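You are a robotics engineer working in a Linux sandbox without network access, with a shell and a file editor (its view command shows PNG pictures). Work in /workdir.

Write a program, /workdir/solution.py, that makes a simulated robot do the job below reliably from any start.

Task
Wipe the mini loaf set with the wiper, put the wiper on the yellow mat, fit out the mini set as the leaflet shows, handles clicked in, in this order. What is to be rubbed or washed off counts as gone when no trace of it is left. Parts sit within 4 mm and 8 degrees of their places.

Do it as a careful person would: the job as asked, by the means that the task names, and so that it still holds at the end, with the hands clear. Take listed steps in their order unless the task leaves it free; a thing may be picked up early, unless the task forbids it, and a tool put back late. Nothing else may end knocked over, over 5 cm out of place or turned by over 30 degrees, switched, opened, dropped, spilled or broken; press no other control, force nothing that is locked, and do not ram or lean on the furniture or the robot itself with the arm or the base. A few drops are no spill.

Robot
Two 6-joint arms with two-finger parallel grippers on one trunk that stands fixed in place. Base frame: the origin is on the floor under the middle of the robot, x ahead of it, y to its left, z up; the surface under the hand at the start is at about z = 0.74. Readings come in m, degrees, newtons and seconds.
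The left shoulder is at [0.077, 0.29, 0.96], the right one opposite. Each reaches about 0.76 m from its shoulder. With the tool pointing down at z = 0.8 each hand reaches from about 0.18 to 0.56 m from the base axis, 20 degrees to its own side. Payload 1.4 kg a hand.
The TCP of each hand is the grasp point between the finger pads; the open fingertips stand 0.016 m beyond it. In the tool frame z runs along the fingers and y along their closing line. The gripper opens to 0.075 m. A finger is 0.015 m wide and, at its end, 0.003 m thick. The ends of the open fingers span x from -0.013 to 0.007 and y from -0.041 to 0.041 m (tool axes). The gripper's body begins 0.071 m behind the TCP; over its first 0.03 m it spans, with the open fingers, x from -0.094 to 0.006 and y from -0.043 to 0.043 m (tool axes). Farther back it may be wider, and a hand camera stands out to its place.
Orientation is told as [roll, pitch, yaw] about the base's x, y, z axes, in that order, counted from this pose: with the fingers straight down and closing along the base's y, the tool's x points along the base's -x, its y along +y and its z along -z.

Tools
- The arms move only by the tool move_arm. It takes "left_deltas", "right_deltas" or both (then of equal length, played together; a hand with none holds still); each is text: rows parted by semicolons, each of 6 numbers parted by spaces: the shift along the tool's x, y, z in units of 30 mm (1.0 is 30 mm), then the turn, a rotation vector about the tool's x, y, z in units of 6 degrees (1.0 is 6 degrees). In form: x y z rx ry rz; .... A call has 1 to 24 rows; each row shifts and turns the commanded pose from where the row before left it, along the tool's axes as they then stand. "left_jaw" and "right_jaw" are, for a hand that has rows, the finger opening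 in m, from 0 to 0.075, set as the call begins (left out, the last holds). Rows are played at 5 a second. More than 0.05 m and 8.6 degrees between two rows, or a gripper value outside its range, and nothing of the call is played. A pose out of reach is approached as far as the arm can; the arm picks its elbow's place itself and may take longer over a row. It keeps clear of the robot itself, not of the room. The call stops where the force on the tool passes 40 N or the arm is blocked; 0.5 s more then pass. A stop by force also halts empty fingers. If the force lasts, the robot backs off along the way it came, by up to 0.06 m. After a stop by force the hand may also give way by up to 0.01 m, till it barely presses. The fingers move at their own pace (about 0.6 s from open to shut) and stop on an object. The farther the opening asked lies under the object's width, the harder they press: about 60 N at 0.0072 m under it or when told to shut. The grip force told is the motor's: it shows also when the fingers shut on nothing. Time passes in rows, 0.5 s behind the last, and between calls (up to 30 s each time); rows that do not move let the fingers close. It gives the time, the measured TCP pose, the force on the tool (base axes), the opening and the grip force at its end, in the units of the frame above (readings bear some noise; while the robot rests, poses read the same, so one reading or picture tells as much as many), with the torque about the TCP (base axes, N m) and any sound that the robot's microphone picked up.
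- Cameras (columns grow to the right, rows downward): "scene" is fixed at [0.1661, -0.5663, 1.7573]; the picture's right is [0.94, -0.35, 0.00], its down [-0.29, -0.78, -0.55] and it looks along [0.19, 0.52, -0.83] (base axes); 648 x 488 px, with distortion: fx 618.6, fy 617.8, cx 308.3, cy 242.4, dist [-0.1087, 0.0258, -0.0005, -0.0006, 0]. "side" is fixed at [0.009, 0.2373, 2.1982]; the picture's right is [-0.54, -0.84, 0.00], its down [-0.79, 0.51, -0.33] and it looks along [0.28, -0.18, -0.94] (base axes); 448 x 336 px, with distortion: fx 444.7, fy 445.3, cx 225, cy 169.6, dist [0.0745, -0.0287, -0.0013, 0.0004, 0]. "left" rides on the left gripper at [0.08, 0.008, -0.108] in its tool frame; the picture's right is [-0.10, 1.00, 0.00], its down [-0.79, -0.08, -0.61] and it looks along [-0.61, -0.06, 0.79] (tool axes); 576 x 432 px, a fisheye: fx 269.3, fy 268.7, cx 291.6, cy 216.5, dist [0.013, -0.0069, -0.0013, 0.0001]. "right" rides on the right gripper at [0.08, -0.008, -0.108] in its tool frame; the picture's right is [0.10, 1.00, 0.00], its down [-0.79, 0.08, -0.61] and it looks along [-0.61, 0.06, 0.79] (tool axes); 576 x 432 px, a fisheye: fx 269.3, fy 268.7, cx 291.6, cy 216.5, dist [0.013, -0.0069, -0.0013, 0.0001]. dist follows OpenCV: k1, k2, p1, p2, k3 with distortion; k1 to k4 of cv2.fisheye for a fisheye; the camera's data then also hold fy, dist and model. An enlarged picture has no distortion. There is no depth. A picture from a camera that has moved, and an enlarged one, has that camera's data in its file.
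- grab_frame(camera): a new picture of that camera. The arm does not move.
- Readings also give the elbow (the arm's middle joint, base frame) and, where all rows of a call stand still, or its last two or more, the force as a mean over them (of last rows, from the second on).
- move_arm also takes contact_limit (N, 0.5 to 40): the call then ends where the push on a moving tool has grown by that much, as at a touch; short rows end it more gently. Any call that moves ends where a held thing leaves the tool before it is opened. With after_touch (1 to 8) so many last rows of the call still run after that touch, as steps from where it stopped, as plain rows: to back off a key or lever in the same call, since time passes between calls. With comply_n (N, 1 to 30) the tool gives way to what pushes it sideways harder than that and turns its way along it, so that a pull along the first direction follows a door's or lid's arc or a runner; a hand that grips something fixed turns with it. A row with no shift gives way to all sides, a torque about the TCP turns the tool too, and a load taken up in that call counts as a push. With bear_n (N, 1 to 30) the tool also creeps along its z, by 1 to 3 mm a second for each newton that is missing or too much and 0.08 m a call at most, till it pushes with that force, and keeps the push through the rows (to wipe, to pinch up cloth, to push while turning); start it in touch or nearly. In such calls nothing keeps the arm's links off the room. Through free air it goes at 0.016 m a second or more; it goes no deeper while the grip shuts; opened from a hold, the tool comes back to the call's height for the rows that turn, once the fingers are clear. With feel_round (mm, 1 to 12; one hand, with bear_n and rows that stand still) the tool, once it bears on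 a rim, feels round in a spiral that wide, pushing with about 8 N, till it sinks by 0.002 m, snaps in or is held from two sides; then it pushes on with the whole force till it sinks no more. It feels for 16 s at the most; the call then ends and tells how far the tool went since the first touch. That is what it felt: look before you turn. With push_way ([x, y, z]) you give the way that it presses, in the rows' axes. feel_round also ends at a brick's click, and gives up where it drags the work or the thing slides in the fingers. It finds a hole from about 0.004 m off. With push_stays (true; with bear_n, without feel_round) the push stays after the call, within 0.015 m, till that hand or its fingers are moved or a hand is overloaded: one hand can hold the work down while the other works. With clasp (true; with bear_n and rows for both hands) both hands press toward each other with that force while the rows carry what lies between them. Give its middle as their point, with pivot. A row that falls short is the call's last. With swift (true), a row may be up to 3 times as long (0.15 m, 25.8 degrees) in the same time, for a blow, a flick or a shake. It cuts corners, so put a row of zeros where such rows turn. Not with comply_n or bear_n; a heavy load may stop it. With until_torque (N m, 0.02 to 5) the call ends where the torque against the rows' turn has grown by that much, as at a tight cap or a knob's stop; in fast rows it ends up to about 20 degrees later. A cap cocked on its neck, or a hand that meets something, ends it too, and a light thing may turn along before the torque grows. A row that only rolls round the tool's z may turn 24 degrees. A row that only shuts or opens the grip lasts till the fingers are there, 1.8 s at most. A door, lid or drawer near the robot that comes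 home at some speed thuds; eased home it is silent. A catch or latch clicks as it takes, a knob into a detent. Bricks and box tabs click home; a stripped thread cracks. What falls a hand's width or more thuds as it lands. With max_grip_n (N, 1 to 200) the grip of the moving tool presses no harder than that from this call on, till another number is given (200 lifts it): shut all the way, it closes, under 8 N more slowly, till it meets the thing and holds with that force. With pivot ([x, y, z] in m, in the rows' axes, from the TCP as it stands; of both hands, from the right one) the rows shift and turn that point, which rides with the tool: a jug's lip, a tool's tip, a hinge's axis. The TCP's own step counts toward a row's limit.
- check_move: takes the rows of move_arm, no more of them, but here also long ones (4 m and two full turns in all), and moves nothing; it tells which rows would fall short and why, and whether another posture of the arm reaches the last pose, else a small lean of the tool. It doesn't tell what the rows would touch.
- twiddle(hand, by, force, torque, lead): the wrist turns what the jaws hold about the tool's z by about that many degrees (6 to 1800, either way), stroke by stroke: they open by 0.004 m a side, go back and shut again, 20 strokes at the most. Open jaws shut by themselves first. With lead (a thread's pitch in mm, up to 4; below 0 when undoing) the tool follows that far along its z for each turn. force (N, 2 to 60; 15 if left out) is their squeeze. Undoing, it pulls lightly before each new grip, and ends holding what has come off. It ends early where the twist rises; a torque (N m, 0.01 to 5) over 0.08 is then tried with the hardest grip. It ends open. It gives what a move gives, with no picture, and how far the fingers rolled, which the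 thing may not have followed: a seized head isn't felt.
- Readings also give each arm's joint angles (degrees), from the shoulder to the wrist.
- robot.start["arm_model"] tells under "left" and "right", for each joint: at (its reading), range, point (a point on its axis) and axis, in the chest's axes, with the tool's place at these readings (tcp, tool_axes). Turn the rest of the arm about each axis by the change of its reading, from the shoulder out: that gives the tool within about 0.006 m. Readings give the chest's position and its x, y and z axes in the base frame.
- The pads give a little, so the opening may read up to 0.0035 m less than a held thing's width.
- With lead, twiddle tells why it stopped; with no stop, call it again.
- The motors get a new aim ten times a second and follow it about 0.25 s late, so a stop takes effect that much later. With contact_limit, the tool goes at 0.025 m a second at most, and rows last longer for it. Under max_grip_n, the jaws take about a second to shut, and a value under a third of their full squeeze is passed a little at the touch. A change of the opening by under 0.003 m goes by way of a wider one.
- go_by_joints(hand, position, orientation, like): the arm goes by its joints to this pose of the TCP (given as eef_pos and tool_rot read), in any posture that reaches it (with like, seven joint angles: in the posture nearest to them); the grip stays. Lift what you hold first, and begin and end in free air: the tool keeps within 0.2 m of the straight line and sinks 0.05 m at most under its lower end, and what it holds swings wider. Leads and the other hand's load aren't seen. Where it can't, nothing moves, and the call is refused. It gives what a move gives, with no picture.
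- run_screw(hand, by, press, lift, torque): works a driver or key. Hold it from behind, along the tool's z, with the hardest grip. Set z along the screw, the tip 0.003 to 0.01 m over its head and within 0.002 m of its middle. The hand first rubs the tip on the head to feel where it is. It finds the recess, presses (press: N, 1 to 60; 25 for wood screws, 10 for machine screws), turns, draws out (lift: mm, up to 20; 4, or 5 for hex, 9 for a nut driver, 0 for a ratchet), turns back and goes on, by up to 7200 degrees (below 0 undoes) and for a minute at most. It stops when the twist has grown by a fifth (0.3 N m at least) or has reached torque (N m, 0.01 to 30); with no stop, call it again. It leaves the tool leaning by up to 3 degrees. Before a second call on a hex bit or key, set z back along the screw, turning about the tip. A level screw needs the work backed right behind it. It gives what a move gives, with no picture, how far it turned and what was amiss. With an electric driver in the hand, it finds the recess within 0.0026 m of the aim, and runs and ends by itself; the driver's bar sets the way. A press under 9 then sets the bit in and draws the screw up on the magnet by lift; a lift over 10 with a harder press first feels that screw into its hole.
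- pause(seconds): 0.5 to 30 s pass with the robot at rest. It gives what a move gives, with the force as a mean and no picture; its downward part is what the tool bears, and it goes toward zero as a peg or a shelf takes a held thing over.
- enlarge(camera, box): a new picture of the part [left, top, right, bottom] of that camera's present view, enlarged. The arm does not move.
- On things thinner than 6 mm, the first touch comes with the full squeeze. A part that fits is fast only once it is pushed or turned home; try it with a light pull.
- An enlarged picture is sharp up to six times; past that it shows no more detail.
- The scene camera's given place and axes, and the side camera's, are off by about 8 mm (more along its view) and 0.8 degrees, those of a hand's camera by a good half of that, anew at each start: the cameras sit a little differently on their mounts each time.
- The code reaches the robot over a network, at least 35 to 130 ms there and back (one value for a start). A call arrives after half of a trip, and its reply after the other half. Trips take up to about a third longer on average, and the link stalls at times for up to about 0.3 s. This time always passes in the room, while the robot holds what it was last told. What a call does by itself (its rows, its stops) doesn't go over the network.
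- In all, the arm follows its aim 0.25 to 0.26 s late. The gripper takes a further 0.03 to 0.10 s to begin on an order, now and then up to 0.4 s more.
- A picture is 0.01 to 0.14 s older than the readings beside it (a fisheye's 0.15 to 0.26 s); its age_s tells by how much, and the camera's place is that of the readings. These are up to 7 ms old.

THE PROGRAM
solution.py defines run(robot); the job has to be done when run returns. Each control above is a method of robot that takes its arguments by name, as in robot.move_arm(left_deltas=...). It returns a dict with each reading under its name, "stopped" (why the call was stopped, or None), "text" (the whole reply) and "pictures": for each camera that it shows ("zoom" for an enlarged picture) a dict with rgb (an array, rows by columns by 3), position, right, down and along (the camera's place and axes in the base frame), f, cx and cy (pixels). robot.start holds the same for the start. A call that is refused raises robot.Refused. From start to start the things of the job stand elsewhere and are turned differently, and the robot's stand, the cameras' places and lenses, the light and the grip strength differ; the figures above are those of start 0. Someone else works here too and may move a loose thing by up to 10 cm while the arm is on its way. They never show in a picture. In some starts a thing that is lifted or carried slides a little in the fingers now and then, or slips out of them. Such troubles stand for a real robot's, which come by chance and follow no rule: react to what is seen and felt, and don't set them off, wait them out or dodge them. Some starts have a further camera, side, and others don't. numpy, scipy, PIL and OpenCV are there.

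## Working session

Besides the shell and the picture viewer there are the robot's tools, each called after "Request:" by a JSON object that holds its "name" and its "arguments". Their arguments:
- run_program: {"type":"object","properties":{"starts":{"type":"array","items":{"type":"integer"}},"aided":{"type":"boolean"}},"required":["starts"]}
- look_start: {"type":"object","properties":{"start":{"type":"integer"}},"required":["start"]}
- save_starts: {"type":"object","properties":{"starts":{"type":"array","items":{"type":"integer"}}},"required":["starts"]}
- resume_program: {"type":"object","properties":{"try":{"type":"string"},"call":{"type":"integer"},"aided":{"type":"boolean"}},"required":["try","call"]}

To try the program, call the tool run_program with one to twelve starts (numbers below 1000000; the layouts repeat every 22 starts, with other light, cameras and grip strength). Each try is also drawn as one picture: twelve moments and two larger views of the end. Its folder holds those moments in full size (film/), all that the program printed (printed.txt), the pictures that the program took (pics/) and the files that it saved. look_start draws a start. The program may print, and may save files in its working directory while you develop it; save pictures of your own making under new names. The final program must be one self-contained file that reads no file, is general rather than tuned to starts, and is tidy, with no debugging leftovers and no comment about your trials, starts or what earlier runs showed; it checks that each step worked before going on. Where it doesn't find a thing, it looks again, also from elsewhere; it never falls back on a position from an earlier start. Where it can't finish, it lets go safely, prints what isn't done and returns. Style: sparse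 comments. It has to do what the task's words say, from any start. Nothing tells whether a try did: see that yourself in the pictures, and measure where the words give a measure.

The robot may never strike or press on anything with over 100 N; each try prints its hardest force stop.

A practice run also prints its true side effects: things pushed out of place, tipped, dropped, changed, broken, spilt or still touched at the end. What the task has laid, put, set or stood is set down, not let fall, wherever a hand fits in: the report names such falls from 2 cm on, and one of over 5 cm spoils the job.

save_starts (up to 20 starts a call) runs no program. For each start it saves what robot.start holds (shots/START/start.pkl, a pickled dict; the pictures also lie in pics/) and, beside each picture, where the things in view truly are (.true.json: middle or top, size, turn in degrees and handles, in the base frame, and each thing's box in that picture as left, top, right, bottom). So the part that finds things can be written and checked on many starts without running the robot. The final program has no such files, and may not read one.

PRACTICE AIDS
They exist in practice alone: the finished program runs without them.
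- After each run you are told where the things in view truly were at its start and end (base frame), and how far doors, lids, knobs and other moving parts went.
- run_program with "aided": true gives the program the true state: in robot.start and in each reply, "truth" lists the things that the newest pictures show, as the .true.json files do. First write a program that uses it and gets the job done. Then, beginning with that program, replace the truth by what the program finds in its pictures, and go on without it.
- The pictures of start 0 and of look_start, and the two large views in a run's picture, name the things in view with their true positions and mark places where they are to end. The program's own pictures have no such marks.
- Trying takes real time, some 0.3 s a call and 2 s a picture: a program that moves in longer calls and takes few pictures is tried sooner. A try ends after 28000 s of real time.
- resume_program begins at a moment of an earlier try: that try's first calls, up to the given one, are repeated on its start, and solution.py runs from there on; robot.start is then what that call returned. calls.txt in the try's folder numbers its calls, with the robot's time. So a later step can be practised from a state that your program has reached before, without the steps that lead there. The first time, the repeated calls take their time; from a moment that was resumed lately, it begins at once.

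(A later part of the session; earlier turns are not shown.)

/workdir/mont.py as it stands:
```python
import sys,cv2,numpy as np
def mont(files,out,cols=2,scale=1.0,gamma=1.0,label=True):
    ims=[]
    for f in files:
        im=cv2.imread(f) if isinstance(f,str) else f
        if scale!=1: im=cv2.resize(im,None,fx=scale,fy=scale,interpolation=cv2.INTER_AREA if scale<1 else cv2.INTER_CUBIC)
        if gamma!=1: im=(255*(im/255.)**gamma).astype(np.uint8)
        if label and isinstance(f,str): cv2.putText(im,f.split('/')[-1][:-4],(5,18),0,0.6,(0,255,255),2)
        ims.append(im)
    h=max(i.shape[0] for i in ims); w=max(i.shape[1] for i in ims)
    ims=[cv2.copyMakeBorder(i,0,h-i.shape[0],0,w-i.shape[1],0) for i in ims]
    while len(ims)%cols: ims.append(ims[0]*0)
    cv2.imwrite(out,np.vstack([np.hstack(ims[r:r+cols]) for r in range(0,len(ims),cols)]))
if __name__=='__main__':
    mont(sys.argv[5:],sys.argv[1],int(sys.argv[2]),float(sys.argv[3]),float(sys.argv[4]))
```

Request:
{"name": "run_program", "arguments": {"starts": [3], "aided": true}}

```text
start 3: the program ran to its end; ended at 157 s after 134 calls; force stops 0; side effects: ls lid1 is still touched; ls handle0 is still touched; picture: runs/014_start3/film.png
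truly, at the start (base frame, m): wiper middle [0.384, -0.216, 0.751]; mini loaf set middle [0.54, 0.06, 0.772], turned -90.0 degrees; yellow mat top [0.385, -0.218, 0.744], turned -90.0 degrees; pierced false floor middle [0.352, 0.152, 0.752], turned -85.0 degrees; tin divider middle [0.522, -0.174, 0.764], turned -90.0 degrees; mini sliding lid middle [0.328, 0.311, 0.755], turned -15.0 degrees; pierced false floor middle [0.354, 0.051, 0.752], turned -88.0 degrees; tin divider middle [0.56, -0.174, 0.764], turned -90.0 degrees; mini sliding lid middle [0.458, 0.345, 0.755], turned -174.0 degrees; pierced false floor middle [0.354, -0.04, 0.752], turned -83.0 degrees; tin divider middle [0.598, -0.174, 0.764], turned -90.0 degrees; mini sliding lid middle [0.571, 0.331, 0.755], turned 177.0 degrees; carrying handle middle [0.56, -0.244, 0.778], turned -90.0 degrees; carrying handle middle [0.56, -0.286, 0.778], turned -90.0 degrees; red spacer middle [0.325, -0.565, 0.752], turned 180.0 degrees; five-hole plate middle [0.385, -0.435, 0.748], turned -65.0 degrees
truly, at the end (base frame, m): wiper middle [0.384, -0.216, 0.751]; mini loaf set middle [0.54, 0.058, 0.772], turned -90.0 degrees; yellow mat top [0.385, -0.218, 0.744], turned -90.0 degrees; pierced false floor middle [0.352, 0.152, 0.752], turned -85.0 degrees; tin divider middle [0.542, -0.041, 0.768], turned -89.0 degrees; mini sliding lid middle [0.328, 0.311, 0.755], turned -15.0 degrees; pierced false floor middle [0.354, 0.051, 0.752], turned -88.0 degrees; tin divider middle [0.56, -0.174, 0.764], turned -90.0 degrees; mini sliding lid middle [0.454, 0.344, 0.81], turned -174.0 degrees; pierced false floor middle [0.324, -0.072, 0.752], turned -83.0 degrees; tin divider middle [0.598, -0.174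, 0.764], turned -90.0 degrees; mini sliding lid middle [0.571, 0.331, 0.755], turned 177.0 degrees; carrying handle middle [0.557, -0.245, 0.831], turned -90.0 degrees; carrying handle middle [0.56, -0.286, 0.778], turned -90.0 degrees; five-hole plate middle [0.385, -0.435, 0.748], turned -65.0 degrees; five-hole plate middle [0.555, -0.535, 0.748], turned -90.0 degrees
-3.41 -1.03  1.11  0.79] [v098_35]
98 114s see right divider0 score 0.77 n 47 off 1.0 [-0.02 -0.53  0.31  0.18  0.06 -0.02] [v098_36]
98 114s    near [-11.     2.23  -7.99   1.51  -1.58  -0.03]
99 116s    near [-3.3   2.1   5.91 -0.12 -0.54 -0.21]
100 117s    near [-3.89 -0.18  1.73 -0.14 -0.44 -0.24]
101 118s    near [-0.9  -0.84  2.26  0.11 -0.55 -0.12]
102 119s    near [-1.23 -0.66  0.33  0.21 -0.46 -0.11]
103 121s seated [ 2.39  4.97  4.75  1.16 -0.39  0.11] [-2.4 -0.3  0.1]
105 122s snap divider in [v105_37]
109 126s see right set score 0.52 n 503 off 2.9 [ 1.94 -1.03  0.48  0.12  0.07  0.15] [v109_38]
110 126s see right divider0 score 0.77 n 51 off 2.1 [-2.53 -0.04  0.23  0.03  2.51  0.29] [v110_39]
110 126s rests at divider0 [   1.47 -100.88    9.07    0.6     2.82    0.92]
110 126s CHECKPOINT divider in
110 126s slack 68.4149033516398 61.6996122975379
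113 132s see right set score 0.55 n 313 off 3.0 [ 0.69 -2.76 -1.27 -0.21 -0.04  0.25] [v113_40]
113 132s see right handle1 score 0.67 n 66 off 2.0 [ 3.23  1.84  0.86 -2.86 -2.93 -0.7 ] [v113_41]
114 132s see right handle1 score 0.73 n 66 off 1.5 [-0.98  0.06 -0.23 -0.29  1.14  0.37] [v114_42]
115 136s    near [-2.56 -1.83 -2.17 -0.14 -0.15  0.26]
116 137s    near [-0.38 -0.64  0.26 -0.09 -0.06  0.16]
117 138s shut 0.0141 60.2 [-0.72 -0.25  0.49 -0.   -0.37  0.01]
120 141s see right handle1 score 0.78 n 51 off 1.7 [-1.27 -0.56  1.75 -0.35 -1.81  0.61] [v120_43]
121 141s see right handle1 score 0.79 n 50 off 2.0 [-0.04 -0.4  -0.69 -0.3   0.56 -0.39] [v121_44]
121 141s in hand [-2.41 -0.6   0.92 -0.6  -0.86  0.26] 0.0141 60.1
122 141s snap handle [v122_45]
122 141s CHECKPOINT handle in hand
122 141s slack 50.04743098923797 53.12171985804258
125 146s see left set score 0.61 n 369 off 2.3 [-2.09  0.62 -6.09  0.65  0.58  0.09] [v125_46]
125 146s see left lid1 score 0.82 n 162 off 1.3 [-4.18  0.11  0.73  0.1   0.12  0.34] [v125_47]
126 146s see left lid1 score 0.85 n 162 off 0.7 [-0.18  0.07  0.25  0.06  0.01 -0.05] [v126_48]
127 150s    near [-2.3  -0.05 -2.49  0.24 -0.2  -0.02]
128 151s    near [ 0.23  0.93 -0.11 -0.24  0.07 -0.14]
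129 152s shut 0.002 60.0 [-0.27  0.79  0.3  -0.19 -0.23 -0.09]
132 155s see left lid1 score 0.75 n 136 off 1.2 [-1.79 -0.22  0.28  0.17  0.13  0.18] [v132_49]
133 155s see left lid1 score 0.76 n 136 off 0.7 [-0.12 -0.14  0.32  0.07  0.1   0.03] [v133_50]
133 155s in hand [-0.82 -1.02  0.86 -0.    0.08  0.06] 0.002 60.0
134 155s snap lid [v134_51]
134 155s CHECKPOINT lid in hand
```

```bash
cd /workdir; head -n 85 runs/014_start3/printed.txt | tail -n 72
```

```text
13 21s see right set score 0.61 n 594 off 1.4 [-2.68 17.   10.22  2.84 -0.43  0.92] [v013_9]
13 21s see right floor1 score 0.70 n 216 off 1.0 [-0.11 -0.67 -0.9   0.08 -0.24 -0.01] [v013_10]
13 21s see right floor2 score 0.78 n 249 off 0.7 [-0.34 -0.09  0.04  0.12 -0.08 -0.08] [v013_11]
13 21s see right floor0 score 0.89 n 249 off 0.7 [-0.31 -0.13  0.27  0.13  0.13  0.01] [v013_12]
16 26s fingers right score 0.83 off 1.2 [-0.34 -0.03  0.24 -0.05 -0.13  0.07]
16 26s see right set score 0.56 n 515 off 1.1 [-0.14  0.83  0.46 -0.06 -0.24  0.01] [v016_13]
16 26s see right floor1 score 0.68 n 223 off 1.4 [ 0.74 -0.36 -1.04  0.11 -0.08  0.14] [v016_14]
16 26s see right floor2 score 0.85 n 247 off 0.7 [ 0.09 -0.37  0.08  0.09 -0.06  0.05] [v016_15]
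16 26s see right floor0 score 0.83 n 249 off 0.8 [-0.18 -0.39  0.04  0.15 -0.03  0.02] [v016_16]
19 30s see right floor1 score 0.71 n 250 off 1.8 [-1.63  1.25  1.44  0.04 -0.05  0.07] [v019_17]
jitter [0. 0. 0.] [0. 0. 0.]
jitter [-0.8  0.7 -0.1] [-0.48  0.38 -0.02]
jitter [-1.2  0.5  0. ] [-0.9   0.16  0.09]
jitter [-0.4  0.8  1. ] [-0.4   0.55  0.99]
jitter [0.4 1.7 3.1] [0.09 1.67 3.07]
jitter [0.4 2.1 4.3] [0.22 1.78 4.08]
jitter [0.3 1.9 4. ] [-0.21  2.08  4.03]
jitter [0.3 1.6 4.2] [-0.39  1.94  4.07]
jitter [1.  2.7 6.3] [0.53 2.6  6.28]
jitter [1.  2.7 6.7] [0.42 2.54 6.65]
49 59s slack 48.43367698179199 51.65616556298518
52 62s see right set score 0.55 n 542 off 1.6 [-1.    0.7  -0.42 -0.19 -0.02  0.1 ] [v052_18]
52 62s see right floor1 score 0.09 n 250 off 1.4 [-0.23  0.49  0.82 -0.04  0.05 -0.01] [v052_19]
53 62s see right floor1 score 0.06 n 250 off 2.4 [ 0.71  1.08  0.29  0.03  0.07 -0.1 ] [v053_20]
54 66s    near [-0.24 -1.81 -1.28  0.39 -0.1  -0.3 ]
55 67s    near [ 0.79  0.13 -0.09 -0.03 -0.08 -0.01]
56 68s shut 0.0001 46.0 [ 0.97  0.65  0.14 -0.11 -0.07  0.03]
59 71s see right floor1 score 0.22 n 227 off 2.9 [-1.55 -0.96 -0.    4.4   0.77 -3.17] [v059_21]
60 71s see right floor1 score 0.17 n 230 off 2.8 [ 1.6  -1.73 -0.6   1.97  4.2   0.85] [v060_22]
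60 71s in hand [ 0.71  0.75  0.57 -0.07 -0.11 -0.03] 0.0001 46.4
60 71s CHECKPOINT floor in hand
63 77s see right set score 0.56 n 388 off 1.9 [ 0.36  0.92 -1.17  0.2  -0.01  0.2 ] [v063_23]
63 77s see right floor1 score 0.30 n 226 off 1.0 [-0.52 -0.53  1.08 -1.12 -0.11 -0.46] [v063_24]
64 80s    near [-3.63 -1.35 -2.31  0.38 -0.03 -0.09]
65 80s    near [ 0.63 -0.47  1.57  0.02  0.07 -0.19]
66 81s    near [ 0.15 -0.79  0.82  0.09  0.07 -0.25]
67 82s    near [ 0.3   1.7   2.08 -0.44 -0.21  0.04]
68 83s    near [ 2.47  1.62  1.91 -0.33 -0.11  0.41]
69 84s seated [ 0.89 -0.04  0.03  0.44 -0.28 -0.24] [1.7 0.5 0.2]
71 85s snap floor in [v071_25]
75 90s see right set score 0.52 n 453 off 1.0 [ 0.05  0.33  0.26  0.19 -0.05  0.15] [v075_26]
76 90s see right floor1 score 0.44 n 73 off 2.5 [ 1.65 -0.93  1.76 -2.87  0.71  1.03] [v076_27]
76 90s rests at floor1 [  0.66 -98.02   7.13   0.44  -0.28  -0.25]
76 90s CHECKPOINT floor in
76 90s slack 34.70872351140312 29.961694719525546
79 94s see right set score 0.55 n 279 off 1.4 [ 0.33 -1.17 -1.32 -0.13 -0.1   0.02] [v079_28]
79 94s see right divider0 score 0.70 n 55 off 1.7 [-3.45  1.57  0.4  -0.61  3.48 -0.04] [v079_29]
80 94s see right divider0 score 0.72 n 55 off 1.7 [-0.66  1.2   0.3   0.83  0.76 -0.03] [v080_30]
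81 99s    near [-0.85  1.38 -3.21  0.47  0.12 -0.26]
82 100s    near [ 0.82  0.25  3.09 -0.45 -0.07  0.08]
83 100s    near [-0.12 -0.97  1.38 -0.2  -0.07 -0.01]
84 101s    near [ 0.95  1.05  2.88 -0.41 -0.06 -0.04]
85 102s    near [ 0.85  1.3   0.95 -0.27 -0.08  0.22]
86 103s shut 0.0014 60.0 [ 0.06 -1.73 -0.02  0.75 -0.19 -0.08]
89 106s see right divider0 score 0.76 n 50 off 1.6 [ 2.18 -0.56 -0.06  1.43 -0.82 -0.43] [v089_31]
90 106s see right divider0 score 0.80 n 51 off 1.7 [ 0.1  -1.89 -0.12 -1.28  0.12  0.18] [v090_32]
90 106s in hand [-0.26 -2.36 -0.22 -0.04  0.01 -0.02] 0.0014 60.0
91 106s snap divider [v091_33]
91 106s CHECKPOINT divider in hand
95 111s see right set score 0.51 n 526 off 2.4 [ 1.52 -1.04  0.04  0.19  0.05 -0.02] [v095_34]
98 114s see right floor1 score 0.58 n 37 off 4.8 [ 1.81 -9.05 -3.41 -1.03  1.11  0.79] [v098_35]
98 114s see right divider0 score 0.77 n 47 off 1.0 [-0.02 -0.53  0.31  0.18  0.06 -0.02] [v098_36]
98 114s    near [-11.     2.23  -7.99   1.51  -1.58  -0.03]
99 116s    near [-3.3   2.1   5.91 -0.12 -0.54 -0.21]
100 117s    near [-3.89 -0.18  1.73 -0.14 -0.44 -0.24]
101 118s    near [-0.9  -0.84  2.26  0.11 -0.55 -0.12]
102 119s    near [-1.23 -0.66  0.33  0.21 -0.46 -0.11]
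103 121s seated [ 2.39  4.97  4.75  1.16 -0.39  0.11] [-2.4 -0.3  0.1]
105 122s snap divider in [v105_37]
109 126s see right set score 0.52 n 503 off 2.9 [ 1.94 -1.03  0.48  0.12  0.07  0.15] [v109_38]
110 126s see right divider0 score 0.77 n 51 off 2.1 [-2.53 -0.04  0.23  0.03  2.51  0.29] [v110_39]
110 126s rests at divider0 [   1.47 -100.88    9.07    0.6     2.82    0.92]
```

```bash
cd /workdir/runs/014_start3; python3 ../../mont.py ../../w/a.png 3 0.85 1 v091_33.jpg v090_32.jpg v122_45.jpg v121_44.jpg v134_51.jpg v133_50.jpg
```

```text
(no output)
```

View /workdir/w/a.png

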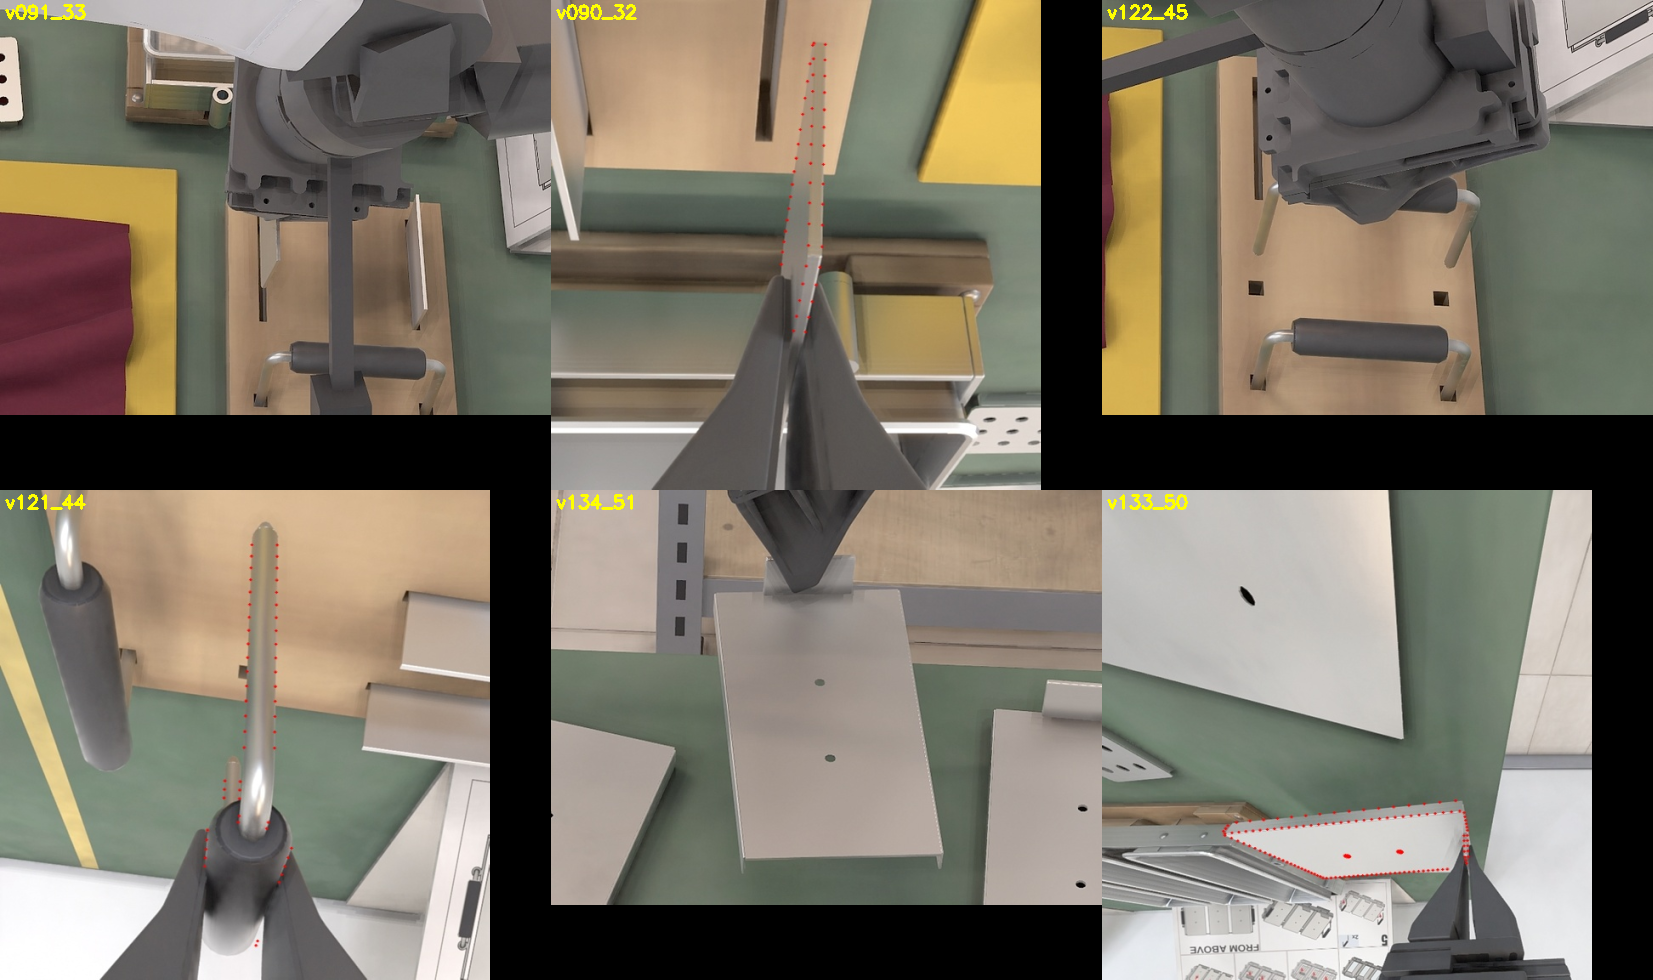

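```bash
cd /workdir && ls -la . src w && wc -l src/*.py w/*.py
```

```text
.:
total 104
drwxr-xr-x 10 agent agent  4096 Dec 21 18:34 .
drwxr-xr-x 22 root  root   4096 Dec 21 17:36 ..
drwxr-xr-x  2 agent agent  4096 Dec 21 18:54 __pycache__
-rw-r--r--  1 agent agent  2248 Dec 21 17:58 dev.py
-rwxr-xr-x  1 agent agent   119 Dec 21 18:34 mk
-rw-r--r--  1 agent agent   881 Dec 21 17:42 mont.py
drwxr-xr-x  2 agent agent  4096 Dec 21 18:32 old
drwxr-xr-x  2 agent agent  4096 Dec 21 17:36 pics
-rwxr-xr-x  1 agent agent    75 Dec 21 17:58 py
drwxr-xr-x 18 agent agent  4096 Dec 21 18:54 runs
drwxr-xr-x 24 agent agent  4096 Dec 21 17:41 shots
-rw-r--r--  1 agent agent 42285 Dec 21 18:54 solution.py
drwxr-xr-x  2 agent agent  4096 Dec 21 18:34 src
drwxr-xr-x  3 agent agent  4096 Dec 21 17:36 start0
drwxr-xr-x  2 agent agent  4096 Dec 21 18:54 w

src:
total 64
drwxr-xr-x  2 agent agent  4096 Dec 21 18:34 .
drwxr-xr-x 10 agent agent  4096 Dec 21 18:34 ..
-rw-r--r--  1 agent agent  1900 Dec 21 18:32 a_geom.py
-rw-r--r--  1 agent agent 11035 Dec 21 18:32 b_vision.py
-rw-r--r--  1 agent agent  4534 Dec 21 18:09 base0.py
-rw-r--r--  1 agent agent  5254 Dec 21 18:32 c_shapes.py
-rw-r--r--  1 agent agent  2604 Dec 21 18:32 d_belief.py
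-rw-r--r--  1 agent agent  8468 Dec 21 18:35 e_arm.py
-rw-r--r--  1 agent agent  3306 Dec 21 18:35 f_cell.py
-rw-r--r--  1 agent agent  3008 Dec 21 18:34 z_dev.py

w:
total 9648
drwxr-xr-x  2 agent agent    4096 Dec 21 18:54 .
drwxr-xr-x 10 agent agent    4096 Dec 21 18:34 ..
-rw-r--r--  1 agent agent 1491079 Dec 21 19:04 a.png
-rw-r--r--  1 agent agent  894400 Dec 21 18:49 b.png
-rw-r--r--  1 agent agent   19881 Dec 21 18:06 ba.pkl
-rw-r--r--  1 agent agent    4542 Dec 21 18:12 cal.py
-rw-r--r--  1 agent agent    1045 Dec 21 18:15 cal2.py
-rw-r--r--  1 agent agent    3891 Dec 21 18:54 common.py
-rw-r--r--  1 agent agent     510 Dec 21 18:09 e1.py
-rw-r--r--  1 agent agent    2877 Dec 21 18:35 e2.py
-rw-r--r--  1 agent agent    2542 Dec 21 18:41 e3.py
-rw-r--r--  1 agent agent    1138 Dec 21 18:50 e4.py
-rw-r--r--  1 agent agent    2819 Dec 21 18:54 e5.py
-rw-r--r--  1 agent agent     455 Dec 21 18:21 f1.py
-rw-r--r--  1 agent agent     489 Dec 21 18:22 f2.py
-rw-r--r--  1 agent agent    1862 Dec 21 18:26 f3.py
-rw-r--r--  1 agent agent    1761 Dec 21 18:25 f4.py
-rw-r--r--  1 agent agent    1239 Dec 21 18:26 f5.py
-rw-r--r--  1 agent agent    7437 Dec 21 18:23 fcam.pkl
-rw-r--r--  1 agent agent    7679 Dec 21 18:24 fcam2.pkl
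-rw-r--r--  1 agent agent    7631 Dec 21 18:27 fcam3.pkl
-rw-r--r--  1 agent agent    2275 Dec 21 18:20 k1.py
-rw-r--r--  1 agent agent    2780 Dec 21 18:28 k2.py
-rw-r--r--  1 agent agent     923 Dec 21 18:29 k3.py
-rw-r--r--  1 agent agent 3948954 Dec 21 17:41 m0.png
-rw-r--r--  1 agent agent 3362844 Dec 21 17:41 m1.png
-rw-r--r--  1 agent agent    1401 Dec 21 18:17 par.pkl
-rw-r--r--  1 agent agent   18050 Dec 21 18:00 surveyfit.pkl
-rw-r--r--  1 agent agent     895 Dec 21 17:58 t1.py
-rw-r--r--  1 agent agent    2755 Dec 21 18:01 t2.py
-rw-r--r--  1 agent agent    2104 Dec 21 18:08 t3.py
-rw-r--r--  1 agent agent     235 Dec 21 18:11 t4.py
-rw-r--r--  1 agent agent    1187 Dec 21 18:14 t5.py
   91 src/a_geom.py
  236 src/b_vision.py
   87 src/base0.py
  128 src/c_shapes.py
   75 src/d_belief.py
  172 src/e_arm.py
   69 src/f_cell.py
   87 src/z_dev.py
   69 w/cal.py
   20 w/cal2.py
   87 w/common.py
   10 w/e1.py
   60 w/e2.py
   58 w/e3.py
   27 w/e4.py
   59 w/e5.py
    9 w/f1.py
    8 w/f2.py
   33 w/f3.py
   29 w/f4.py
   18 w/f5.py
   35 w/k1.py
   42 w/k2.py
   15 w/k3.py
   17 w/t1.py
   46 w/t2.py
   35 w/t3.py
    4 w/t4.py
   20 w/t5.py
 1646 total
```

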